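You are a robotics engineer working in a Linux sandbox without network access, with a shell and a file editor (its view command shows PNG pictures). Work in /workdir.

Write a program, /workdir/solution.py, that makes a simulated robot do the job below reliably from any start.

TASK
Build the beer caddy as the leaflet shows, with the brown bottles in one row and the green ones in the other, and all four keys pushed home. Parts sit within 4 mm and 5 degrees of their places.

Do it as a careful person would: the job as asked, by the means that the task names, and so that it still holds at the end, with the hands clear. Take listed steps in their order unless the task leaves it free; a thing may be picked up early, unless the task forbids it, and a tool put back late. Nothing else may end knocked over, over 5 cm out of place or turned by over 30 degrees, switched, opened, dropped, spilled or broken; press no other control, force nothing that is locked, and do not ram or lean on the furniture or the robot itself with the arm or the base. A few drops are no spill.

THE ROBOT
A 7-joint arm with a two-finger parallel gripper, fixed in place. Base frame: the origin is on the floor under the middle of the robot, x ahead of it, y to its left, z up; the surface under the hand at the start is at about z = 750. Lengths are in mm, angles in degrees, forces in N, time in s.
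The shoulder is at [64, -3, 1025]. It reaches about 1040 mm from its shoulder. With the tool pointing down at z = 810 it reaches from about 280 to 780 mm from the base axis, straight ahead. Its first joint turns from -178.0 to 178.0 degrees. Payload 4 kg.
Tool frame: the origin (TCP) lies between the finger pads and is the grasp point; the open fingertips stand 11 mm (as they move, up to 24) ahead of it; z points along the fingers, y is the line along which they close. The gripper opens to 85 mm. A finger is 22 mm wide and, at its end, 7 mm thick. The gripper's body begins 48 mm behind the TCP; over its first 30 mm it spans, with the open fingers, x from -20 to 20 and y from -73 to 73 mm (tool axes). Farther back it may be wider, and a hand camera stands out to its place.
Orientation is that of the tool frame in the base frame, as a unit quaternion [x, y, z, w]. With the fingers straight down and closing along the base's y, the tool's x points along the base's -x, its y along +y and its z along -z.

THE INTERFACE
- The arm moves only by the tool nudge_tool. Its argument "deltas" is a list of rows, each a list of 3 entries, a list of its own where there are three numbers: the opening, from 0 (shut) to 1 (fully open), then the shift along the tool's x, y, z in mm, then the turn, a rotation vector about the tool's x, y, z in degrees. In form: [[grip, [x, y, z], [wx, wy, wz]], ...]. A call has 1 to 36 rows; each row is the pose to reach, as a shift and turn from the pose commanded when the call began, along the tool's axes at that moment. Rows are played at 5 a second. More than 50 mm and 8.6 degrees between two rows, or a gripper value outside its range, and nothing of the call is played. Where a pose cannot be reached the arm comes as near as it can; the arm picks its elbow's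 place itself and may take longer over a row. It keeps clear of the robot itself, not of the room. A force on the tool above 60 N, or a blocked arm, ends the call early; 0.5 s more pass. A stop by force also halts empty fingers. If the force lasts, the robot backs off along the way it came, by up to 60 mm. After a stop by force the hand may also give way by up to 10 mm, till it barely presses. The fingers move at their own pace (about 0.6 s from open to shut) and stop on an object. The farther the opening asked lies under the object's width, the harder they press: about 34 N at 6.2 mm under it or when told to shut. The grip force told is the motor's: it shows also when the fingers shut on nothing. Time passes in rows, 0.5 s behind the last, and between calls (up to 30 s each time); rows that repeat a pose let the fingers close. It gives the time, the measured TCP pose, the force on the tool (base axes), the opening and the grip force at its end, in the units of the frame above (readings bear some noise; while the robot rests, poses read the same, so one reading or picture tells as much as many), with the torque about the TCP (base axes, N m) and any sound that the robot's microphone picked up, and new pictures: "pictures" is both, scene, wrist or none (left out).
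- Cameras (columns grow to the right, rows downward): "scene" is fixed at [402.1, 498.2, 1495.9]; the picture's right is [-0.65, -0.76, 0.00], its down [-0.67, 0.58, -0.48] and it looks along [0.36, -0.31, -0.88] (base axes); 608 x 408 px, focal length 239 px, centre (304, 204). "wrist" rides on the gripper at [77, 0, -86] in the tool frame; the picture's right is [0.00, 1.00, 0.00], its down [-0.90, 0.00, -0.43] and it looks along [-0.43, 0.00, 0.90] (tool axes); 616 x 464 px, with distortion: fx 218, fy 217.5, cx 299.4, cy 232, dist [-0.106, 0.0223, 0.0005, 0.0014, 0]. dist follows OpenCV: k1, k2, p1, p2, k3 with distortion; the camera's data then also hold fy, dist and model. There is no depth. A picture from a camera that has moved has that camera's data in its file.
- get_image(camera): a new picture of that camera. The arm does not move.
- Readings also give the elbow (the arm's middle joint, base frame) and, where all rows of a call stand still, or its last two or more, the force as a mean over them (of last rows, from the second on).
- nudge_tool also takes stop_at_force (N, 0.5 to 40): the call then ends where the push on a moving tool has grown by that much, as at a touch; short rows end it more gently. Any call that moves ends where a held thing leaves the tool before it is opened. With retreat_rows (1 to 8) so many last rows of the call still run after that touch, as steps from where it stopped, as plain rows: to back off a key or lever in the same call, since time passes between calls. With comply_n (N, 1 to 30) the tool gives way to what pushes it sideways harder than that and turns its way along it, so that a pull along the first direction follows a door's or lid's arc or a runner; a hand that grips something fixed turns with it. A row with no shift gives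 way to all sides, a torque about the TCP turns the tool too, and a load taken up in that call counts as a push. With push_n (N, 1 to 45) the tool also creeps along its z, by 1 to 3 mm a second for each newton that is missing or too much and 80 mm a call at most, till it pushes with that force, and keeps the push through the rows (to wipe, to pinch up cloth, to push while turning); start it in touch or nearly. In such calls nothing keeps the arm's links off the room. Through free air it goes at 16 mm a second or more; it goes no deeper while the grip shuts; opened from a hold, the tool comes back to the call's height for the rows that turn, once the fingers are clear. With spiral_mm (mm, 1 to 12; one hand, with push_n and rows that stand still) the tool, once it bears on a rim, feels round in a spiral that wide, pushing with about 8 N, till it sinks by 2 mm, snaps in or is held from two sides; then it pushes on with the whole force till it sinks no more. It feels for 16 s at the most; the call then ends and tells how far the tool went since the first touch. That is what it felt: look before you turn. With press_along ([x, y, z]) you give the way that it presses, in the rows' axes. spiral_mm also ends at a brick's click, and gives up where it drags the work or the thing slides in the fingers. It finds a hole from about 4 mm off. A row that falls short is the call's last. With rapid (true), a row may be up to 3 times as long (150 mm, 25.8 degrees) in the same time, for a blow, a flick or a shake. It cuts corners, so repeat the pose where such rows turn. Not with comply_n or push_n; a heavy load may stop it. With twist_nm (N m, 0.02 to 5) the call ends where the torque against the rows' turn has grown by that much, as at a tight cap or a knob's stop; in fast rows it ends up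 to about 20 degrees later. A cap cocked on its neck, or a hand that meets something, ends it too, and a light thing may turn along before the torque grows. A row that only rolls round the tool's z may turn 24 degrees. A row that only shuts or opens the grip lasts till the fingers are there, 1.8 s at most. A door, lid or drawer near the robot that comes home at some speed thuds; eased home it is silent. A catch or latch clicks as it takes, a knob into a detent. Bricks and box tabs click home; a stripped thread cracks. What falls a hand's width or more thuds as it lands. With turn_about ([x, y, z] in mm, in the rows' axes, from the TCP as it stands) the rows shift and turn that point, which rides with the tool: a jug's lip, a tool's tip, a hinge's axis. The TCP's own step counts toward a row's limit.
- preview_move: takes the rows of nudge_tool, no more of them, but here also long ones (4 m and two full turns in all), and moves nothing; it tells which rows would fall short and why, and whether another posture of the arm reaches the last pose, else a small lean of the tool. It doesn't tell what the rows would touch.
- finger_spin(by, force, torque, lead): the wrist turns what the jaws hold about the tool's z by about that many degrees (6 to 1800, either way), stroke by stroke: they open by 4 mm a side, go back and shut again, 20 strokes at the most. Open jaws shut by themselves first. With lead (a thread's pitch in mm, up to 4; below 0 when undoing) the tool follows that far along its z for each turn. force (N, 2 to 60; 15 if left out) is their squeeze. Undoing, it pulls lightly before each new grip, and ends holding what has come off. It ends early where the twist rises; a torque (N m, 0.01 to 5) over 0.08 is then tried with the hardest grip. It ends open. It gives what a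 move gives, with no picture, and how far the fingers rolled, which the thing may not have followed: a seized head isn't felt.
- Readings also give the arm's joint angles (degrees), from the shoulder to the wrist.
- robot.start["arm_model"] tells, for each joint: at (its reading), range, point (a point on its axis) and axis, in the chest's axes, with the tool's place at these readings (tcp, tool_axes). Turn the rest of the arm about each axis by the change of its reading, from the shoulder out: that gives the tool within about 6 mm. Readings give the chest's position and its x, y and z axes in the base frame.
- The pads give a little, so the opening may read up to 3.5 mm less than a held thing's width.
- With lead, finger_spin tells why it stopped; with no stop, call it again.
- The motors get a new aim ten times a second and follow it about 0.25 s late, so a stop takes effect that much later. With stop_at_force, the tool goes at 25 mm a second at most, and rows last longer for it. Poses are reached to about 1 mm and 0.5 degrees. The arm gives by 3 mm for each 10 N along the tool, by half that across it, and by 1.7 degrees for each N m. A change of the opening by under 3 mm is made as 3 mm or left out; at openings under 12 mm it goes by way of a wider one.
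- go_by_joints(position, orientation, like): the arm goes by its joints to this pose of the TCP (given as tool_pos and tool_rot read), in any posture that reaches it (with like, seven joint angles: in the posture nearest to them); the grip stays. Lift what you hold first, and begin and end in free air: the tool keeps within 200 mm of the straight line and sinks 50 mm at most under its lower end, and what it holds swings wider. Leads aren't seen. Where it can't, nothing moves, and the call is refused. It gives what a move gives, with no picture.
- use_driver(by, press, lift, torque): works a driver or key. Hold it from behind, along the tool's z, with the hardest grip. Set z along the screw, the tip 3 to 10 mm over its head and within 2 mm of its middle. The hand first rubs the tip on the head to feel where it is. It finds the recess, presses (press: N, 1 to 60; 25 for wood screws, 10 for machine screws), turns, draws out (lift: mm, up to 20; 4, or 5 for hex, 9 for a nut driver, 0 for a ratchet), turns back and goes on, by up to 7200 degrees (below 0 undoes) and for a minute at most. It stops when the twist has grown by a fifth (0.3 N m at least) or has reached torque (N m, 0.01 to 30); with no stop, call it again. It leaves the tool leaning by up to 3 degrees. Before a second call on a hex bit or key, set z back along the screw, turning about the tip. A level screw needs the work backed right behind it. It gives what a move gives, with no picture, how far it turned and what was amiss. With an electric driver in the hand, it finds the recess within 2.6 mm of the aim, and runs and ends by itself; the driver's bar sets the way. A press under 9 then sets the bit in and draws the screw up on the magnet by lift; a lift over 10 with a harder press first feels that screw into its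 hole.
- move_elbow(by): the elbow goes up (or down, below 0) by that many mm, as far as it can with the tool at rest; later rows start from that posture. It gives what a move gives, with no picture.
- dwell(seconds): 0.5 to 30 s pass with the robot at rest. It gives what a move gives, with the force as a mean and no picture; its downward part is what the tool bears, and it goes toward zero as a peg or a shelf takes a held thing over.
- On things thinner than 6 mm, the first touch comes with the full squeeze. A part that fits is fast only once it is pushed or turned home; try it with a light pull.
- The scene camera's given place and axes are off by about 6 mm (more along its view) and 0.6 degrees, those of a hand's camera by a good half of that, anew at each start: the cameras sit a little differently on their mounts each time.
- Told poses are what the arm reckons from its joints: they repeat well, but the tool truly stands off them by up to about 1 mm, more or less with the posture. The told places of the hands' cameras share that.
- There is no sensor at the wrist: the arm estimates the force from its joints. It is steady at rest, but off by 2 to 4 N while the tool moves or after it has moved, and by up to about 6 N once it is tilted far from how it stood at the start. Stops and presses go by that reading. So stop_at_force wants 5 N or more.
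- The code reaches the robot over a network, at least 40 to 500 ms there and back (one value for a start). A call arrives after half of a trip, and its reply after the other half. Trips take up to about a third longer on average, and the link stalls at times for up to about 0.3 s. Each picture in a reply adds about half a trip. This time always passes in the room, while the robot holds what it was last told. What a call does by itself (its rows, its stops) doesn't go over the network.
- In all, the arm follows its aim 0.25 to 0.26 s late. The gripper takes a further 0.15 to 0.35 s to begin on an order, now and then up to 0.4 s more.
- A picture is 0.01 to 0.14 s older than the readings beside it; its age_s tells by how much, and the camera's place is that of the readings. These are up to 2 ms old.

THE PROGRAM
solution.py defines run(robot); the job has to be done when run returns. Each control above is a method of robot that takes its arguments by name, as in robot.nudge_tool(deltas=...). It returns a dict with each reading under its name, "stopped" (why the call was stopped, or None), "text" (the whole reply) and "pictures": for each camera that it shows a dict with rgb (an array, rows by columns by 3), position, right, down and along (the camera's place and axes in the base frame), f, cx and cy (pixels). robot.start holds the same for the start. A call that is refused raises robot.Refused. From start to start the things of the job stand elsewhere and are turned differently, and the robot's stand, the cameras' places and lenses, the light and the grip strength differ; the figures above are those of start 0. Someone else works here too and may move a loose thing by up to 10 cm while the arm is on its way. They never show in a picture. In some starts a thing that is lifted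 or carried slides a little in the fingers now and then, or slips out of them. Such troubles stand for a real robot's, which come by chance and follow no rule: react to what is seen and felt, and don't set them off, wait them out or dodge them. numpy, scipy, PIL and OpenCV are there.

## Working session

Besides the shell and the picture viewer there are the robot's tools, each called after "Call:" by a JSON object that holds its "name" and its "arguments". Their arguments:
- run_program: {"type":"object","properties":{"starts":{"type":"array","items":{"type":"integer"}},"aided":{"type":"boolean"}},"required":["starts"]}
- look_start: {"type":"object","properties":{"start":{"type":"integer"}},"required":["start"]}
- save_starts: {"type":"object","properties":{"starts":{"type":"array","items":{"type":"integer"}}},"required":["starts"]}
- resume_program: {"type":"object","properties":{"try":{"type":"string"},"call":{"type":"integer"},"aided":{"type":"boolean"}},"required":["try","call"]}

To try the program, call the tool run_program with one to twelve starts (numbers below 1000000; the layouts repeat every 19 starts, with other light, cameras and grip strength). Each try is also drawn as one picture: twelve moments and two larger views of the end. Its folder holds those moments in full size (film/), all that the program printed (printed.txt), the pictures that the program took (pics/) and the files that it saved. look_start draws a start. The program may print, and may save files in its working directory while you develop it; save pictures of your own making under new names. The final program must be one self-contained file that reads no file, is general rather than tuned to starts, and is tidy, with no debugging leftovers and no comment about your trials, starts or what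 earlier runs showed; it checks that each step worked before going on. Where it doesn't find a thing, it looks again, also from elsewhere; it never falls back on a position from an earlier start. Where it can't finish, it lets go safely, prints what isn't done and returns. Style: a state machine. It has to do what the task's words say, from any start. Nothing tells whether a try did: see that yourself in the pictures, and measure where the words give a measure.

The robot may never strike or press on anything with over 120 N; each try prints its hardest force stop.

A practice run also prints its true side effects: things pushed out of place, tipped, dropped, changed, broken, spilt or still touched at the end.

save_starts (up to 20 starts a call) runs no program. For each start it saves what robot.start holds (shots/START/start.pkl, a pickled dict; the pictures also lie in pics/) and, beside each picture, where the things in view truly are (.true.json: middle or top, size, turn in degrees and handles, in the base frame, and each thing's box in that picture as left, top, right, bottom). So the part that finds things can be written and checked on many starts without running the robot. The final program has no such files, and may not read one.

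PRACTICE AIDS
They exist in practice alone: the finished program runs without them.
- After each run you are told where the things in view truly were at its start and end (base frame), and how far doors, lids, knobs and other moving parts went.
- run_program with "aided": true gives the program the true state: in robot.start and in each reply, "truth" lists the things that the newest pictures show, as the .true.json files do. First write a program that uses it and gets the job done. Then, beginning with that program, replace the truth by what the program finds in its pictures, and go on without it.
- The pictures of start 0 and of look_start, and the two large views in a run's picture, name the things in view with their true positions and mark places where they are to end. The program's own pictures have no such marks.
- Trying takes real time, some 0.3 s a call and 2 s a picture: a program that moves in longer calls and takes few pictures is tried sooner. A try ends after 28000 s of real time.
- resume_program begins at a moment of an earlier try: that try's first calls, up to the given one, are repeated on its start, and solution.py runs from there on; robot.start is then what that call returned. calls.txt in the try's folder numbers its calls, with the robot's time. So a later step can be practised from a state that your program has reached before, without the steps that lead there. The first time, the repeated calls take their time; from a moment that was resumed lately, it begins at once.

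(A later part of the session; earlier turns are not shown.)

```bash
cd /workdir; cat src/a_geom.py src/b_parts.py src/d_kinds.py
```

```text
import copy
import functools
import itertools

import cv2
import numpy as np
from scipy import ndimage
from scipy.sparse import csgraph
from scipy.spatial import ConvexHull
from scipy.spatial.transform import Rotation

TABLE = 750.0
BOARD = 8.0
UP = np.array([0.0, 0.0, 1.0])


# ---------------------------------------------------------------- poses (4 x 4, mm, degrees)

def shift(x=0.0, y=0.0, z=0.0):
    T = np.eye(4)
    T[:3, 3] = x, y, z
    return T


def turn(x=0.0, y=0.0, z=0.0):
    T = np.eye(4)
    T[:3, :3] = cv2.Rodrigues(np.radians([x, y, z]))[0]
    return T


def inv(T):
    out = np.eye(4)
    out[:3, :3] = T[:3, :3].T
    out[:3, 3] = -T[:3, :3].T @ T[:3, 3]
    return out


def carry(T, points):
    return np.asarray(points, float) @ T[:3, :3].T + T[:3, 3]


def screw(v):
    return shift(*v[:3]) @ turn(*v[3:])


def unscrew(T):
    return np.r_[T[:3, 3], Rotation.from_matrix(T[:3, :3]).as_rotvec(degrees=True)]


def flat(x, y, z, yaw):
    return shift(x, y, z) @ turn(z=yaw)


def yaw_of(T):
    return np.degrees(np.arctan2(T[1, 0], T[0, 0]))


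def levelled(T):
    """The pose, standing on the table."""
    return flat(T[0, 3], T[1, 3], TABLE, yaw_of(T))


def tilt_of(T):
    return np.degrees(np.arccos(np.clip(T[2, 2], -1, 1)))


def bearing(v):
    return np.degrees(np.arctan2(v[1], v[0]))


def wrap(angle, period=360.0):
    return (angle + period / 2) % period - period / 2


def norm(v):
    return np.linalg.norm(v, axis=-1)


def ramp(x, zero, one):
    return np.clip((x - zero) / (one - zero), 0, 1)


def raised(T, dz):
    return shift(z=dz) @ T


def hand_pose(point, heading, pitch=0.0):
    """Fingers down, the camera behind them as seen along the heading; pitch swings them forward."""
    return shift(*point) @ turn(z=heading) @ turn(y=180.0 - pitch)


# ---------------------------------------------------------------- shapes

def box(xs, ys, zs):
    return np.array(list(itertools.product(xs, ys, zs)), float)


def plate(outline, thickness):
    """A convex outline in x and z, with its thickness along y."""
    return np.array([(x, y, z) for x, z in outline for y in (-thickness / 2, thickness / 2)], float)


def mirrored(solids, axis):
    flip = np.ones(3)
    flip[axis] = -1
    return list(solids) + [s * flip for s in solids]


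def circle(radius, z, count=12):
    angles = np.linspace(0, 2 * np.pi, count, endpoint=False)
    return np.c_[radius * np.cos(angles), radius * np.sin(angles), np.full(count, float(z))]


def hull_of(corners):
    """Face planes and edges of a convex solid."""
    equations = ConvexHull(corners).equations
    planes = equations[np.unique(np.round(equations, 4) + 0.0, axis=0, return_index=True)[1]]
    touching = np.abs(corners @ planes[:, :3].T + planes[:, 3]) < 1e-3
    edges = [(corners[i], corners[j]) for i, j in itertools.combinations(range(len(corners)), 2)
             if np.sum(touching[i] & touching[j]) >= 2 and norm(corners[i] - corners[j]) > 1e-3]
    return planes, edges


def skin(solid, spacing):
    """Points all over a convex solid's surface."""
    planes, edges = hull_of(solid)
    points = [np.linspace(a, b, int(norm(b - a) / spacing) + 2) for a, b in edges]
    for plane in planes:
        face = solid[np.abs(solid @ plane[:3] + plane[3]) < 1e-3]
        middle = face.mean(0)
        axes = np.linalg.svd(face - middle)[2][:2]
        steps = np.arange(-12, 13) * 2.0 * spacing
        grid = middle + box(steps, steps, [0])[:, :2] @ axes
        points.append(grid[(grid @ planes[:, :3].T + planes[:, 3]).max(1) < 1e-3])
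    return np.unique(np.round(np.vstack(points), 1), axis=0)


class Shape:
    """A union of convex solids."""

    def __init__(self, solids, spacing=3.0):
        self.solids, self.spacing = solids, spacing
        self.hulls = [hull_of(s) for s in solids]
        most = max(len(p) for p, _ in self.hulls)
        self.planes = np.array([p[np.arange(most) % len(p)] for p, _ in self.hulls])
        self.bounds = np.array([(s.min(0), s.max(0)) for s in solids])
        self.corners = np.vstack(solids)
        self.low, self.high = self.corners.min(0), self.corners.max(0)
        self.centre = (self.low + self.high) / 2
        self.radius = norm(self.high - self.low) / 2

    def surface(self):
        return np.vstack([skin(s, 3 * self.spacing) for s in self.solids])

    def creases(self):
        """Points along the edges that show, and the edges' directions there."""
        points, ways = [], []
        for a, b in (edge for _, edges in self.hulls for edge in edges):
            length = norm(b - a)
            if length < 3.5:
                continue
            count = int((length - 2.5) / self.spacing) + 1
            way = (b - a) / length
            on_edge = (a + b) / 2 + (np.arange(count) - (count - 1) / 2)[:, None] * self.spacing * way
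            u = np.cross(way, [0.3, 0.5, 0.81])
            u /= norm(u)
            ring = circle(0.2, 0, 24) @ np.array([u, np.cross(way, u), way])
            inside = self.heights((on_edge[:, None] + ring).reshape(-1, 3)).max(2).min(1) < 1e-6
            filled = inside.reshape(count, -1).mean(1)
            real = (np.abs(filled - 0.5) > 0.09) & (filled < 0.95)
            points.append(on_edge[real])
            ways.append(np.tile(way, (real.sum(), 1)))
        return np.vstack(points), np.vstack(ways)

    def edges(self, eye):
        return self.creases

    def heights(self, points):
        flat_planes = self.planes.reshape(-1, 4)
        return (points @ flat_planes[:, :3].T + flat_planes[:, 3]).reshape(len(points), *self.planes.shape[:2])

    def distance(self, points):
        """Distance from the shape, on the safe side; below 0 inside."""
        beyond = np.maximum(self.bounds[:, 0] - points[:, None], points[:, None] - self.bounds[:, 1])
        by_bounds, by_faces = norm(np.maximum(beyond, 0)), self.heights(points).max(2)
        return np.where(by_faces > 0, np.maximum(by_bounds, by_faces), by_faces).min(1)

    def hides(self, eye, points, grow=-0.05):
        """Whether the shape lies between the eye and each point."""
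        at_eye = self.heights(eye[None]) - grow
        slope = self.heights(points) - grow - at_eye
        slope[np.abs(slope) < 1e-9] = 1e-9
        crossing = -at_eye / slope
        enter = np.where(slope < 0, crossing, 0.0).max(2)
        leave = np.where(slope > 0, crossing, 1.0).min(2)
        return (np.maximum(enter, 0.0) < np.minimum(leave, 1.0)).any(1)


class Round(Shape):
    """A stack of cut cones (r0, z0, r1, z1) round the z axis, with some rims (r, z) that show as edges."""

    def __init__(self, cones, rims):
        super().__init__([np.vstack([circle(r0, z0), circle(r1, z1)]) for r0, z0, r1, z1 in cones], 4.0)
        self.cones, self.rims = np.array(cones, float), np.vstack([circle(r, z, 36) for r, z in rims])

    def edges(self, eye):
        points, ways = [self.rims], [np.cross(UP, self.rims) / norm(self.rims[:, :2])[:, None]]
        for r0, z0, r1, z1 in self.cones:
            slope = (r1 - r0) / (z1 - z0)
            facing = (r0 + slope * (eye[2] - z0)) / max(norm(eye[:2]), 1e-6)
            if abs(facing) < 0.98 and z1 - z0 > 8:
                heights = np.arange(z0 + 3, z1 - 2, self.spacing)[:, None]
                for angle in np.arctan2(eye[1], eye[0]) + np.arccos(facing) * np.array([1, -1]):
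                    out = np.array([np.cos(angle), np.sin(angle), 0])
                    points.append((r0 + slope * (heights - z0)) * out + heights * UP)
                    ways.append(np.tile((UP + slope * out) / np.hypot(1, slope), (len(heights), 1)))
        return np.vstack(points), np.vstack(ways)

    def distance(self, points):
        r, z = norm(points[:, :2])[:, None], points[:, 2:]
        r0, z0, r1, z1 = self.cones.T
        slope = (r1 - r0) / (z1 - z0)
        return np.maximum((r - r0 - slope * (z - z0)) / np.hypot(1, slope), np.maximum(z0 - z, z - z1)).min(1)


# ---------------------------------------------------------------- the parts
# Each part stands on its origin, with x along its length and z up.

def frame(xs, ys, zs, hole_xs, hole_ys):
    """A flat box with an upright hole."""
    return [box((xs[0], hole_xs[0]), ys, zs), box((hole_xs[1], xs[1]), ys, zs),
            box(hole_xs, (ys[0], hole_ys[0]), zs), box(hole_xs, (hole_ys[1], ys[1]), zs)]


def tapered(x0, x1, ys, zs, bevel):
    return np.vstack([box([x0], ys, zs), box([x1], (ys[0] + bevel, ys[1] - bevel), (zs[0] + bevel, zs[1] - bevel))])


FLOOR = Shape(
    mirrored([box((-96, 96), (3.5, 62), (14, 26)), box((-96, 96), (44, 60), (0, 14))], 1)
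    + [box((-96, 96), (-3.5, 3.5), (14, 21))]
    + mirrored(frame((96, 133), (-30, 30), (14, 26), (108, 123), (-5.5, 5.5))
               + [tapered(133, 136, (-30, 30), (14, 26), 2)], 0))

END = Shape(
    [box((-30.5, 30.5), (-6, 6), (0, 13.5)), box((-30.5, 30.5), (-6, 6), (26.5, 75))]
    + mirrored([box((30.5, 86), (-6, 6), (0, 75)),
                plate([(72.5, 75), (86, 75), (86, 115), (74.5, 115), (72.5, 113)], 12),
                plate([(0, 75), (62.5, 75), (62.5, 113), (60.5, 115), (0, 115)], 12),
                plate([(11.5, 115), (56, 115), (27, 260), (19, 268), (11.5, 268)], 12)], 0)
    + [box((-11.5, 11.5), (-6, 6), (115, 237.6)), box((-11.5, 11.5), (-6, 6), (254.6, 268))])
SIDE = Shape([box((-122, 122), (-4.5, 4.5), (40, 80)), box((-95.5, 95.5), (-4.5, 4.5), (0, 40))]
             + mirrored([box((108.5, 122), (-4.5, 4.5), (0, 40))], 0))
LONG = Shape([np.vstack([box((-95, 95), (-3, 3), (3, 35)), box((-93, 93), (-1.5, 1.5), [0])]),
              plate([(-28.5, 35), (28.5, 35), (28.5, 63), (26.5, 65), (-26.5, 65), (-28.5, 63)], 6)]
             + mirrored([plate([(35.5, 35), (95, 35), (95, 65), (37.5, 65), (35.5, 63)], 6)], 0))
SHORT = Shape([box((-62, 62), (-3, 3), (30, 60))]
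              + mirrored([plate([(3.5, 30), (62, 30), (62, 2), (60, 0), (5.5, 0), (3.5, 2)], 6)], 0))
HANDLE = Shape([box((-108, 108), (-11, 11), (0, 16))]
               + mirrored([box((108, 123), (5.5, 11), (0, 16)), box((108, 123), (-11, -5.5), (0, 16)),
                           box((123, 133), (-11, 11), (0, 16)), tapered(133, 136, (-11, 11), (0, 16), 2)], 0))
KEY = Shape([np.vstack([box((-7, 7), (-5, 5), (2.5, 22)), box((-5, 5), (-3, 3), [0])]),
             box((-7, 7), (-11, 11), (22, 44))], 2.0)
BOTTLE = Round([(27.6, 0, 27.6, 105), (27.6, 105, 13, 150), (13, 150, 13, 186), (14, 186, 14, 191)],
               [(27.6, 0), (14, 191)])

RACK_PITCH = 44.0
RACK = Shape([box((-158, 158), (-196, 66), (-BOARD, 0))]
             + [box((x - reach, x + reach), (RACK_PITCH * row + side * (half + 0.5), RACK_PITCH * row + side * (half + 8.5)),
                    (0, 22))
                for x, row, half, reach in ((-80, 1, 3, 45), (80, 1, 3, 45), (0, 0, 3, 65), (0, -1, 4.5, 65),
                                            (0, -2, 4.5, 65), (0, -3, 6, 65), (0, -4, 6, 65)) for side in (1, -1)])
SOCKETS = np.array([(x, -54.0, 0.0) for x in (-120, -40, 40, 120)])
SOCKET_TOP = 24.0
TRAY = Shape([box((-158, 158), (-80, 190), (-BOARD, 0))]
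             + [box((x - 11.5, x + 11.5), (y - 14, y + 14), (0, SOCKET_TOP)) for x, y, _ in SOCKETS]
             + mirrored([box((65, 75), (-19, 19), (0, 12))] + mirrored([box((65, 75), (11.5, 19), (12, 26))], 1), 0))
LEAFLET_SLOPE = 0.65
LEAFLET = Shape([box((-213, 213), (-3, 200), (0, 6)),
                 np.vstack([box((-213, 213), (-3, 170), [0]), box((-213, 213), (158, 170), [252])])])
PEDESTAL = Shape([box((-150, 150), (-110, 110), (0, 1100))])


# ---------------------------------------------------------------- the hand (tool frame)

def fingertip(opening):
    """How far the fingertips stand ahead of the TCP."""
    return -32.8 + np.sqrt(57.5 ** 2 - (opening / 2 - 5.5) ** 2)


def link(a, b, radius, half_width):
    """A bar between two points in y and z."""
    ends = np.vstack([circle(radius, 0, 6)[:, :2] + end for end in (a, b)])
    return np.array([(x, y, z) for x in (-half_width, half_width) for y, z in ends[ConvexHull(ends).vertices]])


WRIST = Shape([box((-20, 20), (-22, 22), (-78, -49)), np.vstack([box((-20, 20), (-38, 38), (-78, -64)), circle(38, -104, 8)]),
               np.vstack([circle(39, -104, 8), circle(39, -230, 8)]),
               np.vstack([circle(41, -230, 8), circle(60, -290, 8), circle(60, -365, 8)]),
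               box((-53, -30), (-16, 16), (-118, -84)), box((35, 80), (-45, 45), (-170, -135)),
               box((35, 98), (-13, 13), (-135, -105)), box((65, 98), (-13, 13), (-105, -83))], 4.0)


@functools.lru_cache(maxsize=None)
def fingers(opening):
    half, tip = opening / 2, fingertip(opening)
    swing = np.radians(33.2) - np.arcsin((half - 5.5) / 57.5)
    knuckle = 30.6 + 31.7 * np.cos(swing), -83.5 + 31.7 * np.sin(swing)
    inner, outer = (half + 7.5, tip - 44.5), (half + 25.5, tip - 51)
    return Shape(mirrored([box((-11, 11), (half, half + 7.5), (tip - 38, tip)),
                           np.vstack([box((-8, 8), (half + 7, half + 12), [tip - 6]),
                                      box((-8, 8), (half + 7, half + 14), [tip - 38])]),
                           link(inner, outer, 7, 13), link((13.2, -77.5), inner, 6, 18.5),
                           link(knuckle, outer, 7, 13.5), link((30.6, -83.5), knuckle, 7, 13.5)], 1), 2.0)


@functools.lru_cache(maxsize=None)
def hand_points(opening):
    return np.vstack([fingers(opening).surface, WRIST.surface])


# ---------------------------------------------------------------- kinds of parts, and the world

class Kind:
    """A sort of part: its shape, points (colour, points) by which it is known, and the turns that leave it the same."""

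    def __init__(self, name, shape, marks, spins=(0, 180)):
        self.name, self.shape, self.marks = name, shape, marks
        self.symmetries = [turn(z=spin) for spin in spins]
        self.grasps = []


def bottle_kind(name, glass, cap):
    body = np.vstack([circle(r, z, 6) for r, z in ((23, 8), (23, 55), (23, 100), (14, 130), (9, 160), (9, 178))])
    return Kind(name, BOTTLE, [(glass, body), (cap, circle(10, 190, 8))], range(0, 360, 15))


floor_kind = Kind("floor", FLOOR, [("wood", np.vstack([box((-90, -30, 30, 90), (-56, -20, 20, 56), [25]),
                                                       box((-130, 130), (-24, 24), [25])]))])
end_kind = Kind("end", END, [("bright", np.vstack([box((-78, -45, 45, 78), [0], (40, 68)), box((-45, 45), [0], [130]),
                                                   box((-28, 0, 28), [0], (170, 215)), box((-18, 18), [0], [258])]))])
side_kind = Kind("side", SIDE, [("paint", box((-116, -88, 88, 116), [0], (46, 60, 76)))])
long_kind = Kind("long divider", LONG, [("bright", box((-90, -65, -45, -20, 20, 45, 65, 90), [0], (40, 61)))])
short_kind = Kind("short divider", SHORT, [("bright", box((-57, -35, -12, 12, 35, 57), [0], (36, 56)))])
handle_kind = Kind("handle", HANDLE, [("walnut", box((-130, -95, -55, -20, 20, 55, 95, 130), (-7, 7), [13]))])
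key_kind = Kind("key", KEY, [("orange", box((-4, 4), (-7, 7), (26, 40)))])
brown_kind = bottle_kind("brown bottle", "amber", "gold")
green_kind = bottle_kind("green bottle", "pale ale", "white")
BOTTLES = (brown_kind, green_kind)

RACK_SLOTS = ([(short_kind, shift(x, RACK_PITCH)) for x in (-80, 80)]
              + [(kind, shift(y=-RACK_PITCH * row))
                 for row, kind in enumerate((long_kind, side_kind, side_kind, end_kind, end_kind))])
HANDLE_REST = shift(z=12)


class Grasp:
    """The tool's pose in a part's frame, given by the middle of the fingertips. A rough one serves for stopovers only."""

    def __init__(self, tip, heading, pitch, width, cost, gap=8.0, rough=False):
        self.hold = hand_pose(tip, heading, pitch) @ shift(z=-fingertip(width))
        self.width, self.cost, self.rough = width, cost, rough
        self.opening = int(min(width + 2 * gap, 85))


def edge_grasps(z, width, xs, gap=8.0):
    """Grasps of a panel's top edge. From the first of the places along it, the camera sees the panel's corners best."""
    return [Grasp((x, 0, z), 0, pitch, width, abs(x - xs[0]) / 20 + abs(pitch) / 12, gap) for x in xs for pitch in PITCHES]


def key_grasps():
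    """Grasps across either side of the head: in its middle, keeping off the planes of one face and of the shoulder,
    and rough ones for a key that lies in a tight spot."""
    grasps = []

    def add(out, z, lean, cost, gap=6.0, rough=False):
        tip = carry(turn(z=heading), (out, 0, z))
        grasps.append(Grasp(tip, heading + 180, lean, width, cost, gap, rough))
        grasps.append(Grasp(tip, heading, -lean, width, cost + 0.2, gap, rough))

    for heading, width, half in ((0, 22, 7), (90, 14, 11)):
        for lean in (0, 15, 25, 32, 40, 50, 60, 70, 80, 90):
            sin, cos = np.sin(np.radians(lean)), np.cos(np.radians(lean))
            add(2.5 - half + 11 * cos, 24.5 + 11 * sin, lean, 0.6)
            if lean < 45:
                add(-7 * sin, 33 - 7 * cos, lean, 0.0)
        for lean, z, gap in itertools.product((70, 90, 105, 120), (26, 33, 40), (6, 3.5)):
            for above in (2.5, 9.5 if half == 7 else 12.5):
                out = above - half + 11 * abs(np.cos(np.radians(lean)))
                add(out, z, lean, 2 + abs(z - 33) / 10 + (6 - gap) / 2 + above / 8, gap, True)
    return grasps


PITCHES = (0, 12, -12, 24, -24, 36, -36)
floor_kind.grasps = [Grasp((x + 12 * np.sin(np.radians(pitch)), 0, 10), 0, pitch, 60, abs(pitch) / 15)
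                     for x in (-117, 117) for pitch in PITCHES]
end_kind.grasps = [Grasp((x + 19 * np.sin(np.radians(pitch)), 0, z - 19 * np.cos(np.radians(pitch))), 0, pitch, 12,
                         abs(pitch) / 15 + cost) for x, z, cost in ((0, 249, 0), (-13, 255, 1), (13, 255, 1)) for pitch in PITCHES]
side_kind.grasps = edge_grasps(52, 9, (62, 0))
long_kind.grasps = edge_grasps(41, 6, (0, 15, -15))
short_kind.grasps = edge_grasps(38, 6, (-19, 19), 5.0)
BEHIND_MIDDLE = [Grasp((-28 + pitch / 5, 0, -1), 0, pitch, 22, abs(pitch - 24) / 5) for pitch in (0, 12, 18, 24, 30)]
NEAR_TIP = [Grasp((x, 0, -1), 0, 0, 22, cost) for x, cost in ((-70, 0), (70, 0.5))]
handle_kind.grasps = BEHIND_MIDDLE + NEAR_TIP
key_kind.grasps = key_grasps()
brown_kind.grasps = green_kind.grasps = (
    [Grasp((14 * np.sin(np.radians(pitch)), 0, 176 - 14 * np.cos(np.radians(pitch))), 0, pitch, 28, abs(pitch) / 15, 12)
     for pitch in PITCHES]
    + [Grasp((-12 * np.sin(np.radians(lean)), 0, 78 - 12 * np.cos(np.radians(lean))), 0, -lean, 55, 3, 12)
       for lean in (60, 75, 90, 105, 120)])


class Thing:
    """A part and where it is; once built in, `seat` is its pose on the caddy's floor."""

    def __init__(self, kind, pose):
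        self.kind, self.shape, self.pose, self.seat = kind, kind.shape, pose, None

    @property
    def middle(self):
        return carry(self.pose, self.shape.centre)


def swayed(seat, sway):
    """A seat on the caddy's floor, when the handle and its keys stand `sway` off the middle."""
    return shift(x=sway) @ seat if seat[2, 3] > 200 else seat


class World:
    def __init__(self):
        self.rack = self.tray = self.leaflet = self.floor = self.site = self.chart = self.table = None
        self.things, self.sway = [], 0.0

    def fixtures(self):
        found = [(RACK, self.rack), (TRAY, self.tray), (LEAFLET, self.leaflet), (PEDESTAL, np.eye(4))]
        return [(shape, T) for shape, T in found if T is not None]

    def bodies(self, without=()):
        return self.fixtures() + [(t.shape, t.pose) for t in self.things if t not in without]

    def loose(self, kind=None):
        return [t for t in self.things if t.seat is None and kind in (None, t.kind)]

    def built(self, kind=None):
        return [t for t in self.things if t.seat is not None and kind in (None, t.kind)]

    def set_caddy(self, pose, sway=None):
        self.sway = self.sway if sway is None else sway
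        for thing in self.built():
            thing.pose = pose @ swayed(thing.seat, self.sway)

    def ground(self, point):
        """The height of the table or board under a point."""
        for shape, T in ((RACK, self.rack), (TRAY, self.tray)):
            if T is not None:
                local = carry(inv(T), point)[:2]
                if np.all((local > shape.low[:2]) & (local < shape.high[:2])):
                    return TABLE + BOARD
        return TABLE
```

```bash
cd /workdir; cat src/c_view.py
```

```text
# ---------------------------------------------------------------- pictures

class Camera:
    """What all pictures of a camera share: its place on the hand, the correction of its told pose, its white balance."""

    def __init__(self):
        self.place, self.mount, self.gains = np.eye(4), np.eye(4), np.ones(3, np.float32)


class View:
    """One picture with its place, and with the hand's pose and opening at that time."""

    def __init__(self, picture, camera, tool, opening):
        self.rgb = np.asarray(picture["rgb"])[..., :3].astype(np.float32)
        u, _, vt = np.linalg.svd(np.array([picture["right"], picture["down"], picture["along"]], float).T)
        self.told = shift(*picture["position"])
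        self.told[:3, :3] = u @ vt
        self.camera, self.tool, self.opening = camera, tool, int(round(opening))
        self.focal = np.array([picture["f"], picture.get("fy", picture["f"])], float)
        self.middle = np.array([picture["cx"], picture["cy"]], float)
        self.lens = np.array(picture.get("dist", np.zeros(5)), float)

    @property
    def pose(self):
        return self.told @ self.camera.mount

    @property
    def eye(self):
        return self.pose[:3, 3]

    def pixels(self, points, pose=None):
        local = carry(inv(self.pose if pose is None else pose), points)
        depth = np.maximum(local[..., 2], 1e-3)
        x, y = local[..., 0] / depth, local[..., 1] / depth
        r2 = np.minimum(x * x + y * y, 9.0)
        k1, k2, p1, p2, k3 = self.lens
        radial = 1 + r2 * (k1 + r2 * (k2 + r2 * k3))
        bent = np.stack([x * radial + 2 * p1 * x * y + p2 * (r2 + 2 * x * x),
                         y * radial + p1 * (r2 + 2 * y * y) + 2 * p2 * x * y], -1)
        return np.clip(bent * self.focal + self.middle, -1e4, 1e4)

    def rays(self, pixels):
        matrix = np.array([[self.focal[0], 0, self.middle[0]], [0, self.focal[1], self.middle[1]], [0, 0, 1]])
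        ideal = cv2.undistortPointsIter(np.asarray(pixels, float).reshape(-1, 1, 2), matrix, self.lens, None, None,
                                        (cv2.TERM_CRITERIA_COUNT, 20, 0))[:, 0]
        rays = np.c_[ideal, np.ones(len(ideal))] @ self.pose[:3, :3].T
        return rays / norm(rays)[:, None]

    def on_level(self, pixels, z):
        rays = self.rays(pixels)
        return self.eye + rays * ((z - self.eye[2]) / np.minimum(rays[:, 2], -1e-3))[:, None]

    def frames(self, pixels, border=3):
        height, width = self.rgb.shape[:2]
        return ((pixels >= border) & (pixels <= (width - 1 - border, height - 1 - border))).all(-1)

    def around(self, solids):
        """A mask that is 0 on some convex solids, and 1 elsewhere."""
        mask = np.ones(self.rgb.shape[:2], np.uint8)
        for solid in solids:
            points = np.linspace(solid[:, None], solid, 7).reshape(-1, 3)
            points = points[(points - self.eye) @ self.pose[:3, 2] > 0.2 * norm(points - self.eye)]
            if len(points):
                cv2.fillConvexPoly(mask, cv2.convexHull(np.round(self.pixels(points)).astype(np.int32)), 0)
        return cv2.erode(mask, np.ones((4, 4)), borderValue=0).astype(np.float32)

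    def unmasked(self):
        return self.around([carry(self.tool, solid) for solid in fingers(self.opening).solids + WRIST.solids[:2]])

    def ignoring(self, bodies):
        """This view with the bodies masked, as the hand is."""
        view = copy.copy(self)
        view.colours = self.colours
        view.unmasked = self.unmasked * self.around([carry(T, solid) for shape, T in bodies for solid in shape.solids])
        return view

    def colours(self):
        """For each material, how much each pixel looks like it."""
        red, green, blue = np.log(cv2.GaussianBlur(self.rgb, (3, 3), 0.5) * self.camera.gains + 6).transpose(2, 0, 1)
        warm, cool, light = red - green, blue - green, red - np.log(120.0)
        plain = ramp(warm, -0.16, -0.07) * ramp(warm, 0.47, 0.35)
        found = {
            "table": ramp(warm, -0.06, -0.14) * ramp(cool, -0.48, -0.38),
            "paint": ramp(warm, -0.1, -0.25) * ramp(cool, -0.48, -0.38),
            "wood": plain * ramp(light, -0.1, 0.25) * ramp(cool, -0.15, -0.32) * ramp(cool, -1.05, -0.85),
            "bright": plain * ramp(light, -0.05, 0.3) * ramp(cool, -1.05, -0.85),
            "white": ramp(np.abs(warm), 0.16, 0.09) * ramp(cool, -0.26, -0.16) * ramp(light, -0.5, -0.15),
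            "board": ramp(warm, 0.0, 0.07) * ramp(warm, 0.32, 0.22) * ramp(light, 0.3, 0.0) * ramp(cool, -0.42, -0.32),
            "walnut": ramp(warm, 0.14, 0.24) * ramp(warm, 0.55, 0.42) * ramp(light, 0.45, 0.2) * ramp(cool, -0.55, -0.42),
            "orange": ramp(warm + 0.5 * cool, 0.08, 0.22)
            * np.maximum(ramp(light + 0.6 * warm, 0.3, 0.65), ramp(warm, 0.45, 0.65)),
            "gold": ramp(cool, -0.65, -0.9) * ramp(warm, -0.02, 0.08) * ramp(warm, 0.55, 0.43),
            "brown": ramp(warm, 0.0, 0.4) * ramp(light + 0.6 * warm, 0.65, 0.3),
            "green": ramp(warm, -0.12, -0.28) * ramp(cool, -0.3, -0.48)}
        found["amber"] = np.maximum(found["brown"], found["gold"])
        found["pale ale"] = np.maximum(found["green"], 0.4 * found["white"])
        found["shank"] = np.maximum.reduce([found["bright"] * ramp(cool, -0.05, -0.2), 0.5 * found["orange"],
                                            0.8 * ramp(warm + cool, -0.15, -0.28) * plain])
        return {name: image.astype(np.float32) for name, image in found.items()}

    def sees(self, points, things=()):
        """Which points are in the picture, and neither behind the hand nor behind one of the things."""
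        pixels = self.pixels(points)
        seen = self.frames(pixels) & (sample(self.unmasked, pixels) > 0.9)
        for shape, T in things:
            back = inv(T)
            which = np.flatnonzero(seen)
            eye, local = carry(back, self.eye), carry(back, points[which])
            ray = local - eye
            nearest = np.clip(ray @ (shape.centre - eye) / np.sum(ray * ray, 1), 0, 1)
            near = norm(eye + ray * nearest[:, None] - shape.centre) < shape.radius + 3
            if near.any():
                seen[which[near][shape.hides(eye, local[near])]] = False
        return seen


def sample(image, pixels):
    """The image at an array of pixels."""
    count = pixels.size // 2
    table = np.zeros((-(-count // 256) * 256 + 256, 2), np.float32)
    table[:count] = pixels.reshape(-1, 2)
    values = cv2.remap(image, table.reshape(-1, 256, 2), None, cv2.INTER_LINEAR, borderMode=cv2.BORDER_REPLICATE)
    return values.reshape(len(table), -1)[:count].reshape(pixels.shape[:-1] + image.shape[2:])


def balance(views):
    """Sets the camera's white balance by the table's green."""
    spots = box(np.arange(280, 900, 15), np.arange(-600, 600, 15), [TABLE])
    seen = np.vstack([sample(view.rgb, view.pixels(spots[view.sees(spots)])) for view in views]) + 6
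    tints = np.log(seen / seen[:, 1:2])
    green = (tints[:, 0] < -0.08) & (tints[:, 2] > -0.5) & (tints[:, 2] < 0.15)
    if green.mean() > 0.1:
        views[0].camera.gains = np.exp((-0.24, 0, -0.18) - np.median(tints[green], 0)).astype(np.float32)


def evidence(views, colour, points, doubt=0.05):
    """How much the points look like a material, as a mean over the views that show them."""
    total, weight = 0.0, doubt
    for view in views:
        pixels, ray = view.pixels(points), view.eye - points
        steep = np.maximum(ray[..., 2] ** 2 / np.sum(ray * ray, -1), 0.3)
        shown = sample(view.unmasked, pixels) * steep
        total, weight = total + shown * sample(view.colours[colour], pixels), weight + shown
    return total / weight


def find_edges(view, points, ways, reach):
    """For model edge points: the nearby picture edge, the direction across it, and its contrast."""
    at = view.pixels(points)
    along = view.pixels(points + 0.5 * ways) - at
    along /= np.maximum(norm(along), 1e-9)[:, None]
    across = along[:, ::-1] * (1, -1)
    steps = np.arange(-reach - 2.0, reach + 2.01, 0.5)
    line = at[:, None] + steps[None, :, None] * across[:, None]
    profile = sum(sample(view.rgb, line + k * along[:, None]) for k in (-1.0, 0.0, 1.0)) / 3
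    slope = norm(ndimage.gaussian_filter1d(profile, 1.3, axis=1, order=1, mode="nearest")) * 2
    inner = slope[:, 1:-1]
    peaks = (inner >= slope[:, :-2]) & (inner > slope[:, 2:]) & (np.abs(steps[1:-1]) <= reach)
    merit = np.sqrt(inner) * peaks * np.exp(-(steps[1:-1] / reach) ** 2)
    best = merit.argmax(1) + 1
    rows = np.arange(len(at))
    before, top, after = slope[rows, best - 1], slope[rows, best], slope[rows, best + 1]
    offset = steps[best] + 0.25 * np.clip((after - before) / np.maximum(2 * top - before - after, 1e-6), -1, 1)
    return at + offset[:, None] * across, across, top * (merit.max(1) > 0)


class Fit:
    """The outcome of fitting: values, how many edge points of the leading things the pictures bear out (as a share
    and as a count), that share for the other things (support), and a merit by which fits of the same things compare."""

    def __init__(self, values, borne_out, leading, ways):
        self.values, self.borne_out, self.ways = values, borne_out, ways
        self.count = int(np.sum(borne_out & leading))
        self.share = self.count / max(leading.sum(), 1)
        self.support = (np.sum(borne_out & ~leading) + 20) / (np.sum(~leading) + 30)
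        self.merit = np.sum((borne_out - 0.4) * (1 + leading))


def fit_edges(views, layout, leeway, reaches=(6, 4, 3, 2, 2), others=(), mount=None, start=None, group=1):
    """Finds the values for which the things of layout(values, view) lie best on the pictures' edges.

    leeway is how far each value is expected to be from 0; mount(values) may give the camera's correction. The
    first `group` things are those whose agreement is counted.
    """
    leeway = np.asarray(leeway, float)
    values = np.zeros(len(leeway)) if start is None else np.array(start, float)
    borne_out, leading, directions = np.zeros(0, bool), np.zeros(0, bool), np.zeros((0, 3))
    for reach in reaches:
        if mount:
            views[0].camera.mount = mount(values)
        matches, turned = [], []
        for view in views:
            things = layout(values, view)
            for index, (shape, T) in enumerate(things):
                points, ways = shape.edges(carry(inv(T), view.eye))
                seen = view.sees(carry(T, points), list(things) + list(others))
                if seen.any():
                    found = find_edges(view, carry(T, points[seen]), ways[seen] @ T[:3, :3].T, reach)
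                    matches.append((view, index, points[seen], *found))
                    turned.append(ways[seen] @ T[:3, :3].T)
        if not matches:
            break

        def misses(trial):
            placed = {view: layout(trial, view) for view in views}
            correction = mount(trial) if mount else None
            return np.concatenate([
                np.sum((view.pixels(carry(placed[view][index][1], points),
                                    None if correction is None else view.told @ correction) - target) * across, 1)
                for view, index, points, target, across, _ in matches])

        contrast = np.concatenate([m[-1] for m in matches])
        trust = np.clip((contrast - 3.0) / 15.0, 0, 1)
        base = misses(values)
        slopes = np.array([(misses(values + 0.01 * e) - base) / 0.01 for e in np.eye(len(values))]).T
        step = np.zeros(len(values))
        for scale in np.geomspace(reach / 1.5, max(0.4, reach / 5), 5):
            weight = trust / (1 + ((base + slopes @ step) / scale) ** 2) ** 2
            normal = (slopes.T * weight) @ slopes + np.diag(1 / leeway ** 2)
            step = -np.linalg.solve(normal, slopes.T @ (weight * base) + values / leeway ** 2)
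        values = values + step
        borne_out = (np.abs(base + slopes @ step) < 0.8) & (contrast > 5.0)
        leading = np.concatenate([np.full(len(m[2]), m[1] < group) for m in matches])
        directions = np.vstack(turned)
    if mount:
        views[0].camera.mount = mount(values)
    return Fit(values, borne_out, leading, directions)
```

```bash
cd /workdir; cat src/e_find.py
```

```text
# ---------------------------------------------------------------- finding things

class Chart:
    """Level maps of the table's surroundings, as a set of views shows them."""

    def __init__(self, views, low=(190, -750), high=(1050, 750), cell=3.0):
        self.views, self.low, self.cell = views, np.array(low, float), cell
        self.grid = np.stack(np.meshgrid(np.arange(low[0], high[0], cell), np.arange(low[1], high[1], cell)), -1)
        self.maps = {}

    def level(self, colour, z):
        if (colour, z) not in self.maps:
            points = np.dstack([self.grid, np.full(self.grid.shape[:2], z)])
            self.maps[colour, z] = evidence(self.views, colour, points, 0.04 * len(self.views)).astype(np.float32)
        return self.maps[colour, z]

    def match(self, pattern, yaw=0.0):
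        """The pattern's score at each cell. A pattern lists (colour, height, weight, points in x and y)."""
        score = 0.0
        for colour, z, weight, points in pattern:
            cells = np.round(points[:, :2] @ turn(z=yaw)[:2, :2].T / self.cell).astype(int)
            half = np.abs(cells).max()
            kernel = np.zeros((2 * half + 1, 2 * half + 1), np.float32)
            np.add.at(kernel, (cells[:, 1] + half, cells[:, 0] + half), weight / len(cells))
            score = score + cv2.filter2D(self.level(colour, z), -1, kernel, borderType=cv2.BORDER_CONSTANT)
        return score

    def peaks(self, pattern, yaws=(0.0,), count=1, apart=40.0):
        """The best places of a pattern: (score, x, y, yaw)."""
        scores = np.array([self.match(pattern, yaw) for yaw in yaws])
        best, found = scores.max(0), []
        for _ in range(count):
            row, column = np.unravel_index(best.argmax(), best.shape)
            found.append((best[row, column], *self.grid[row, column], yaws[scores[:, row, column].argmax()]))
            best[norm(self.grid - self.grid[row, column]) < apart] = -9
        return found


def outline_pattern(colour, placed, z, base, rim=12.0):
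    """The cut through some shapes at a height has the colour, and a rim round it hasn't."""
    points = box(np.arange(-200, 201, 3), np.arange(-200, 201, 3), [z])
    distance = np.min([shape.distance(carry(inv(T), points)) for shape, T in placed], 0)
    return [(colour, base + z, 1.0, points[distance < 0.1]),
            (colour, base + z, -1.0, points[(distance > 3) & (distance < 3 + rim)])]


def carry_all(poses, points):
    return points @ poses[:, :3, :3].transpose(0, 2, 1) + poses[:, None, :3, 3]


def face_spots(centre, size, count):
    """Points spread over a box's faces, each with its share of the face as a vector along the face's normal."""
    steps = (np.arange(count) + 0.5) / count - 0.5
    spots = np.vstack([np.roll(box((-0.5, 0.5), steps, steps), axis, 1) for axis in range(3)])
    areas = np.repeat(np.diag(np.prod(size) / np.array(size)) / count ** 2, 2 * count ** 2, 0)
    return centre + spots * size, areas


KEY_HEAD = np.array([0.0, 0.0, 33.0])
KEY_FACES = [("orange", 1.0, *face_spots(KEY_HEAD, (14, 22, 22), 4)),
             ("shank", 0.5, *face_spots((0, 0, 10), (13, 9, 18), 2))]


def key_likeness(views, poses):
    """The area of a key's outline that has its colours, less the area that hasn't, in units of its head."""
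    total, weight = 0.0, 0.1
    for view in views:
        sight = view.eye - carry(poses[0], KEY_HEAD)
        local = sight / norm(sight) @ poses[:, :3, :3]
        shown = sample(view.unmasked, view.pixels(carry(poses[0], KEY_FACES[0][2]))).mean() ** 2
        for colour, worth, points, areas in KEY_FACES if shown > 0.1 else ():
            pixels = view.pixels(carry_all(poses, points))
            agreement = (2 * sample(view.colours[colour], pixels) - 1) * sample(view.unmasked, pixels)
            total = total + shown * worth * np.sum(agreement * np.abs(local @ areas.T), 1) / 1100
        weight += shown
    return total / weight + np.zeros(len(poses))


def likeness(views, kind, poses):
    """For each pose of a part, how well its marks show their colours (0 to 1)."""
    poses = np.asarray(poses).reshape(-1, 4, 4)
    if kind is key_kind:
        return key_likeness(views, poses)
    total = 0.0
    for colour, points in kind.marks:
        total = total + evidence(views, colour, carry_all(poses, points)).mean(1) * len(points)
    return total / sum(len(points) for _, points in kind.marks)


def poses_from(values):
    poses = np.tile(np.eye(4), (len(values), 1, 1))
    poses[:, :3, :3], poses[:, :3, 3] = Rotation.from_rotvec(values[:, 3:], degrees=True).as_matrix(), values[:, :3]
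    return poses


def settle(views, kind, pose, leeway, tries=150):
    """Varies a pose along and about the base axes till the part's colours agree best."""
    pivot = shift(*carry(pose, KEY_HEAD if kind is key_kind else kind.shape.centre))
    chance = np.random.default_rng(0)
    mean, spread = np.zeros(6), np.array(leeway, float)
    for _ in range(5):
        values = mean + spread * chance.standard_normal((tries, 6))
        best = values[np.argsort(-likeness(views, kind, pivot @ poses_from(values) @ inv(pivot) @ pose))[:tries // 12]]
        mean, spread = best.mean(0), np.minimum(1.2 * best.std(0), spread)
    pose = pivot @ screw(mean) @ inv(pivot) @ pose
    return likeness(views, kind, pose)[0], pose


def fit_pose(views, placed, pose, leeway, others=(), reaches=(5, 3, 2, 2)):
    """Fits a rigid group of shapes by its edges, shifting and turning it along and about the base axes."""
    pivot = shift(*carry(pose @ placed[0][1], placed[0][0].centre))
    free = np.flatnonzero(leeway)

    def moved(values):
        full = np.zeros(6)
        full[free] = values
        return pivot @ screw(full) @ inv(pivot) @ pose

    fit = fit_edges(views, lambda values, _: [(shape, moved(values) @ T) for shape, T in placed],
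                    np.array(leeway, float)[free], reaches, others, group=len(placed))
    fit.pose = moved(fit.values)
    return fit


def level_leeway(mm, degrees):
    return mm, mm, 0, 0, 0, degrees


def alone(shape):
    return [(shape, np.eye(4))]


def calibrate(views, floor, reaches, others=()):
    """Finds the correction of the camera's place together with the floor's pose. Returns that pose."""
    def moved(values):
        return floor @ flat(values[6], values[7], 0, values[8])

    fit = fit_edges(views, lambda values, _: [(FLOOR, moved(values))], (5, 5, 5, 0.6, 0.6, 0.6, 5, 5, 4), reaches, others,
                    mount=lambda values: screw(values[:6]), start=np.r_[unscrew(views[0].camera.mount), 0, 0, 0])
    return moved(fit.values) if fit.share > 0.3 else None


def spot_floor(chart):
    score, x, y, yaw = chart.peaks(outline_pattern("wood", alone(FLOOR), 25, TABLE), np.arange(0, 180, 4))[0]
    return flat(x, y, TABLE, yaw) if score > 0.4 else None


def find_rack(chart):
    panels = [(kind.shape, T) for kind, T in RACK_SLOTS]
    pale = [(kind.shape, T) for kind, T in RACK_SLOTS if kind is not side_kind]
    base = TABLE + BOARD
    pattern = outline_pattern("bright", pale[:3], 50, base, 20) + outline_pattern("bright", pale[3:], 200, base, 30)
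    pattern.append(("table", base, -1.0, box((-150, -135, 135, 150), np.arange(-190, 20, 10), [0])))
    pattern.append(("table", base, 1.0, box((-175, 175), np.arange(-190, 60, 10), [0])))
    score, x, y, yaw = chart.peaks(pattern, np.arange(-45, 46, 3))[0]
    fit = fit_pose(chart.views, panels + alone(RACK), flat(x, y, base, yaw), level_leeway(5, 3), (), (6, 4, 3, 2))
    return fit.pose if score > 1.0 and fit.share > 0.35 else None


def find_tray(chart):
    base = TABLE + BOARD
    xs, ys = np.arange(-150, 151, 10), np.arange(-70, 181, 10)
    pattern = outline_pattern("wood", alone(Shape(TRAY.solids[1:5])), 23, base) + [
        ("table", base, -1.0, np.vstack([box(xs, (-72, 182), [0]), box((-150, 150), ys, [0])])),
        ("table", base, 1.0, np.vstack([box(xs, (-90, 200), [0]), box((-168, 168), ys, [0])]))]
    score, x, y, yaw = chart.peaks(pattern, np.arange(-45, 46, 3))[0]
    fit = fit_pose(chart.views, alone(TRAY), flat(x, y, base, yaw), level_leeway(4, 3), (), (4, 3, 2, 2))
    return fit.pose if score > 0.6 else None


def find_leaflet(chart):
    def band(z, xs):
        return box(xs, [LEAFLET_SLOPE * z], [0])

    wide = np.arange(-200, 201, 10)
    pattern = [("white", TABLE + 12, 1.0, band(12, wide)), ("white", TABLE, -1.0, box(wide, (-8, -16), [0])),
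               ("white", TABLE + 220, 0.5, band(220, wide)), ("white", TABLE + 120, 1.0, band(120, (-202, -190, 190, 202))),
               ("white", TABLE + 120, -1.0, band(120, (-230, -220, 220, 230)))]
    score, x, y, yaw = chart.peaks(pattern, np.arange(-140, -39, 2))[0]
    return flat(x, y, TABLE, yaw) if score > 1.0 else None


def find_table(chart):
    """A map of the cells that are well within the table's top."""
    green = cv2.morphologyEx((chart.level("table", TABLE) > 0.6).astype(np.uint8), cv2.MORPH_OPEN, np.ones((7, 7)))
    table = np.zeros_like(green)
    cv2.fillConvexPoly(table, cv2.convexHull(cv2.findNonZero(green)), 1)
    return cv2.erode(table, np.ones((7, 7)), borderValue=0) > 0


def lying(kind, centre, yaw, roll=0.0):
    """A bottle or key on its side, with its head or neck along yaw."""
    return shift(*centre) @ turn(z=yaw) @ turn(y=90) @ turn(z=roll) @ shift(*-kind.shape.centre)


def refit_bottle(views, kind, pose, others=()):
    if tilt_of(pose) < 45:
        return fit_pose(views, alone(BOTTLE), pose, (4, 4, 0, 0, 0, 0), others, (4, 3, 2, 2))
    return fit_pose(views, alone(BOTTLE), pose, (5, 5, 4, 4, 4, 4), others, (6, 4, 3, 2))


def find_bottles(chart, world, kind, count):
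    """Poses of up to `count` loose bottles of a kind, standing or lying."""
    (glass, _), (cap, _) = kind.marks
    views, starts = chart.views, []
    standing = [(cap, TABLE + 195, 1.0, circle(7, 0)), (cap, TABLE + 195, -0.7, circle(24, 0)),
                (glass, TABLE + 150, 0.7, circle(6, 0)), (glass, TABLE + 70, 0.7, circle(15, 0))]
    for _, x, y, _ in chart.peaks(standing, count=count + 3):
        starts.append(settle(views, kind, shift(x, y, world.ground((x, y, 0))), (4, 4, 0, 0, 0, 0), tries=60)[1])
    on_its_side = outline_pattern(glass, [(BOTTLE, lying(kind, (0, 0, 0), 0))], 0, TABLE + 30)
    for _, x, y, yaw in chart.peaks(on_its_side, np.arange(0, 360, 10), 3, 70):
        starts.append(settle(views, kind, lying(kind, (x, y, world.ground((x, y, 0)) + 27.6), yaw), (3, 3, 3, 3, 3, 3))[1])
    offers = []
    for start in starts:
        fit = refit_bottle(views, kind, start)
        offers.append((likeness(views, kind, fit.pose)[0] * min(fit.share, fit.count / 250), fit.pose))
    found, axis = [], box([0], [0], np.arange(20, 181, 10))
    taken = [(t.shape, t.pose) for t in world.built()] + world.fixtures()
    for score, pose in sorted(offers, key=lambda offer: -offer[0]):
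        free = all(shape.distance(carry(inv(T) @ pose, axis)).min() > 4 for shape, T in taken + found)
        if score > 0.2 and free and len(found) < count:
            found.append((BOTTLE, pose))
    return [pose for _, pose in found]


def fit_key(views, world, head):
    """Tries the ways a key can rest near a point, and returns the best score and pose."""
    ground, offers = world.ground(head), []
    others = [(shape, T) for shape, T in world.bodies() if shape is not KEY]
    rests = [(np.eye(4), ground + 33, 180), (turn(y=90), ground + 7, 360), (turn(x=90), ground + 11, 360),
             (turn(x=180), ground + 11, 180)]
    if ground > TABLE and norm(carry(world.tray, SOCKETS)[:, :2] - head[:2]).min() < 12:
        rests[0] = np.eye(4), ground + SOCKET_TOP + 11, 180

    def offer(start, search, leeway, handicap):
        fit = fit_pose(views, alone(KEY), settle(views, key_kind, start, search)[1], leeway, others, (2, 1.5))
        sunk = max(0.0, TABLE - 1 - carry(fit.pose, KEY.corners)[:, 2].min())
        handicap += 0.03 * sunk + 0.15 * (fit.pose[2, 2] < -0.7)
        offers.append((0.7 * likeness(views, key_kind, fit.pose)[0] + 0.5 * fit.share - handicap, fit.pose))

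    around, lump = box(np.arange(-14, 15, 2), np.arange(-14, 15, 2), [0]), box((-6, 6), (-6, 6), (-6, 6))
    for rest, z, period in rests:
        spots = around + (head[0], head[1], z)
        x, y, _ = spots[(evidence(views, "orange", spots[:, None] + lump).mean(1) - 0.004 * norm(around)).argmax()]
        tried = [flat(x + dx, y + dy, z, yaw) @ rest @ shift(*-KEY_HEAD)
                 for yaw in range(0, period, 15) for dx in (-2, 0, 2) for dy in (-2, 0, 2)]
        offer(tried[likeness(views, key_kind, tried).argmax()], level_leeway(1.5, 8), level_leeway(1.5, 6), 0.0)
    for _, start in sorted(offers, key=lambda offer: -offer[0])[:3]:
        offer(start, (2, 2, 4, 15, 15, 15), (1.5, 1.5, 1.5, 6, 6, 6), 0.07)
    return max(offers, key=lambda offer: offer[0])


def find_keys(chart, world, count):
    """Poses of up to `count` loose keys."""
    offers = []
    for z in TABLE + np.arange(8, 45, 9):
        pattern = [("orange", z, 1.0, circle(4, 0, 6)), ("orange", z, -1.0, circle(21, 0, 16))]
        offers += [(score, np.array([x, y, z])) for score, x, y, _ in chart.peaks(pattern, count=8, apart=18)]
    found, tried = [], [carry(t.pose, KEY_HEAD) for t in world.built(key_kind)]
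    for score, head in sorted(offers, key=lambda offer: -offer[0]):
        if score > 0.55 and all(norm((head - other) * (1, 1, 0.4)) > 17 for other in tried) and len(found) <= count:
            fit, pose = fit_key(chart.views, world, head)
            if all(norm(carry(pose, KEY_HEAD) - other) > 12 for other in tried):
                found.append((score + fit, pose))
            tried += [head, carry(pose, KEY_HEAD)]
    return [pose for _, pose in sorted(found, key=lambda offer: -offer[0])[:count]]


def refit(views, world, thing):
    """Fits a loose part near its last pose. The fit's `found` tells whether the part is there."""
    others = world.bodies([thing])
    resting = np.abs(thing.pose[2, :3]).max() > 0.999
    if thing.kind in BOTTLES:
        fit = refit_bottle(views, thing.kind, thing.pose, others)
    elif thing.kind is key_kind:
        leeway = level_leeway(2, 5) if resting else (1.5, 1.5, 1, 3, 3, 3)
        fit = fit_pose(views, alone(KEY), thing.pose, leeway, others, (4, 3, 2, 2))
    else:
        leeway = level_leeway(3, 1.5) if resting else (2, 2, 1, 1, 1, 1)
        fit = fit_pose(views, alone(thing.shape), thing.pose, leeway, others, (6, 4, 3, 2))
    fit.found = fit.share > (0.4 if thing.kind in BOTTLES else 0.5) and fit.count > 12
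    return fit


class Sighting:
    """The edges of a held part, just where a picture shows them, in the tool's frame. It serves as a shape in fits."""
    centre, radius = np.zeros(3), -np.inf

    def __init__(self, view, shape, held, others):
        fit = fit_edges([view], lambda values, _: [(shape, view.tool @ screw(values) @ held)],
                        (1, 0.5, 1, 0.3, 0.7, 0.5), (4, 3, 2), others)
        pose = view.tool @ screw(fit.values) @ held
        points, ways = shape.edges(carry(inv(pose), view.eye))
        points, ways = carry(pose, points), ways @ pose[:3, :3].T
        pixels, _, contrast = find_edges(view, points, ways, 2.0)
        shown = view.sees(points, [(shape, pose)] + others) & (contrast > 7)
        points = view.eye + view.rays(pixels) * norm(points - view.eye)[:, None]
        self.points, self.ways = carry(inv(view.tool), points[shown]), ways[shown] @ view.tool[:3, :3]

    def edges(self, eye):
        return self.points, self.ways

    def move(self, change):
        self.points, self.ways = carry(change, self.points), self.ways @ change[:3, :3].T


def fit_slide(view, sighting, kind, width):
    """Whether a part has slid down and swivelled between the pads since it was sighted. The fit's `change` is that
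    move in the tool's frame, or None. The edges that run from pad to pad tell most."""
    down = -view.tool[2, :3]
    pads = shift(z=fingertip(width) - 11) @ turn(y=np.degrees(np.arctan2(down[0], down[2])))
    aside = 2.0 if kind in BOTTLES + (key_kind,) else 0.6

    def fit_from(slide, swivel, leeway):
        def change(values):
            return pads @ screw(values + (0, 0, slide, 0, swivel, 0)) @ inv(pads)

        fit = fit_edges([view], lambda values, _: [(sighting, view.tool @ change(values))], leeway, (5, 3, 2, 1.5))
        fit.change = change(fit.values)
        weights = 1 + 3 * (np.abs(fit.ways @ view.tool[:3, 1]) > 0.95)
        fit.merit = (np.sum((fit.borne_out - 0.4) * weights) / np.sqrt(len(sighting.points) + 1)
                     - slide / 40 - abs(swivel) / 30 - 0.3 * max(0, -1 - slide - fit.values[2]))
        return fit

    still = fit_from(0, 0, (0.7, 0.4, 0.7, 0.2, 0.3, 0.2))
    still.change = None
    still.merit += 1.5
    slid = [fit_from(slide, swivel, (aside, 0.3, 3, 0.3, 2.5, 0.3))
            for slide in (0, 4, 8, 12, 17) for swivel in (0, 3, -3, 6, -6, 9, -9, 13, -13)]
    return max([still] + slid, key=lambda fit: fit.merit)


def fit_with_caddy(views, world, thing, place, leeway, starts=((0, 0, 0, 0, 0, 0),), pushes=()):
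    """Fits six values of a part, whose pose is place(values, view, caddy, sway), together with the caddy's pose, the
    handle's sway and the lean of each end. Of several starts for the part, and for how far the caddy was pushed
    along its length, the one that the pictures bear out best wins."""
    built = [t for t in world.built() if t is not thing and t.kind not in BOTTLES]
    ends, others = world.built(end_kind), world.bodies(built + [thing])

    def caddy(values):
        return levelled(world.floor.pose) @ flat(*values[6:10]), world.sway + values[10]

    def layout(values, view):
        pose, sway = caddy(values)
        leans = {end: turn(x=lean) for end, lean in zip(ends, values[11:])}
        return [(thing.shape, place(values[:6], view, pose, sway))] + [
            (t.shape, pose @ swayed(t.seat, sway) @ leans.get(t, np.eye(4))) for t in built]

    def fit_from(part, push=0, sway=0):
        start = np.r_[part, push, 0, 0, 0, sway, np.zeros(len(ends))]
        fit = fit_edges(views, lambda values, view: layout(values + start, view),
                        np.r_[leeway, 3, 3, 0.5, 1.5, 2, [0.3] * len(ends)], (6, 4, 3, 2, 2), others)
        fit.values = fit.values + start
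        fit.caddy, fit.sway = caddy(fit.values)
        fit.merit -= (5 + norm(start)) * start.any()
        return fit

    fits = [fit_from(start) for start in starts] + [fit_from(starts[0], push) for push in pushes]
    if any(t.kind is handle_kind for t in built):
        fits += [fit_from(starts[0], 0, sway) for sway in (3, -3, 6, -6, 9, -9, 12, -12)]
    return max(fits, key=lambda fit: fit.merit)


def fit_hold(view, world, thing, held, leeway, pushes=()):
    """Fits a part's pose in the hand, close to where it is thought to be."""
    fit = fit_with_caddy([view], world, thing, lambda values, *_: view.tool @ screw(values) @ held,
                         leeway * np.array([1.5, 0.3, 1.2, 0.2, 0.6, 0.3]), pushes=pushes)
    fit.held = screw(fit.values[:6]) @ held
    return fit


def fit_seat(views, world, thing, along):
    """Fits how far a part is off its seat, in the caddy's axes; it may have stopped short on its way along a direction.
    The fit's `error` is that as a share of what the task allows."""
    def place(values, _, caddy, sway):
        seat = swayed(thing.seat, world.sway if thing.kind is handle_kind else sway)
        pivot = shift(*carry(seat, thing.shape.centre))
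        return caddy @ pivot @ screw(values) @ inv(pivot) @ seat

    shortfalls = (0, 3, -3, 6, -6, 10) if thing.kind is handle_kind else (0, 4, 8, 14, 22)
    fit = fit_with_caddy(views, world, thing, place, (2, 2, 2, 1.5, 1.5, 1.5),
                         [np.r_[-short * along, 0, 0, 0] for short in shortfalls])
    fit.pose = place(fit.values[:6], None, fit.caddy, fit.sway)
    fit.error = max(norm(fit.values[:3]) / 4, norm(fit.values[3:6]) / 5)
    if thing.kind is handle_kind:
        fit.error = max(norm(fit.values[1:3]) / 4, norm(fit.values[3:6]) / 3)
    return fit


def locate_caddy(chart, world):
    """Finds what is built so far, where it was or elsewhere."""
    placed, others = [(t.shape, swayed(t.seat, world.sway)) for t in world.built()], world.bodies(world.things)
    starts = [world.floor.pose, spot_floor(chart)]
    fits = [fit_pose(chart.views, placed, T, level_leeway(4, 3), others, (6, 4, 3, 2)) for T in starts if T is not None]
    best = max(fits, key=lambda fit: fit.share)
    if best.share > 0.3:
        world.set_caddy(min((best.pose @ spin for spin in floor_kind.symmetries),
                            key=lambda T: abs(wrap(yaw_of(T) - yaw_of(world.floor.pose)))))
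    return best.share > 0.3


def find_panel(chart, world, thing):
    """The pose of a loose panel or of the handle, or None."""
    others = world.bodies([thing])
    fits = [fit_pose(chart.views, alone(thing.shape), thing.pose @ shift(x=x), level_leeway(2, 0.5), others, (3, 2, 2))
            for x in (0, 5, -5, 10, -10, 16, -16)]
    best = max(fits, key=lambda fit: fit.merit)
    return best.pose if best.share > 0.4 else None


def take_stock(chart, world):
    """Finds the loose bottles and keys anew."""
    world.things = [t for t in world.things if t.seat is not None or t.kind not in BOTTLES + (key_kind,)]
    for kind in BOTTLES:
        world.things += [Thing(kind, T) for T in find_bottles(chart, world, kind, 3 - len(world.built(kind)))]
    hiding = [(t.shape, t.pose) for t in world.things if t.kind in BOTTLES]
    hiding += [(LEAFLET, world.leaflet)] * (world.leaflet is not None)
    uncovered = Chart([view.ignoring(hiding) for view in chart.views])
    world.things += [Thing(key_kind, T) for T in find_keys(uncovered, world, 4 - len(world.built(key_kind)))]
```

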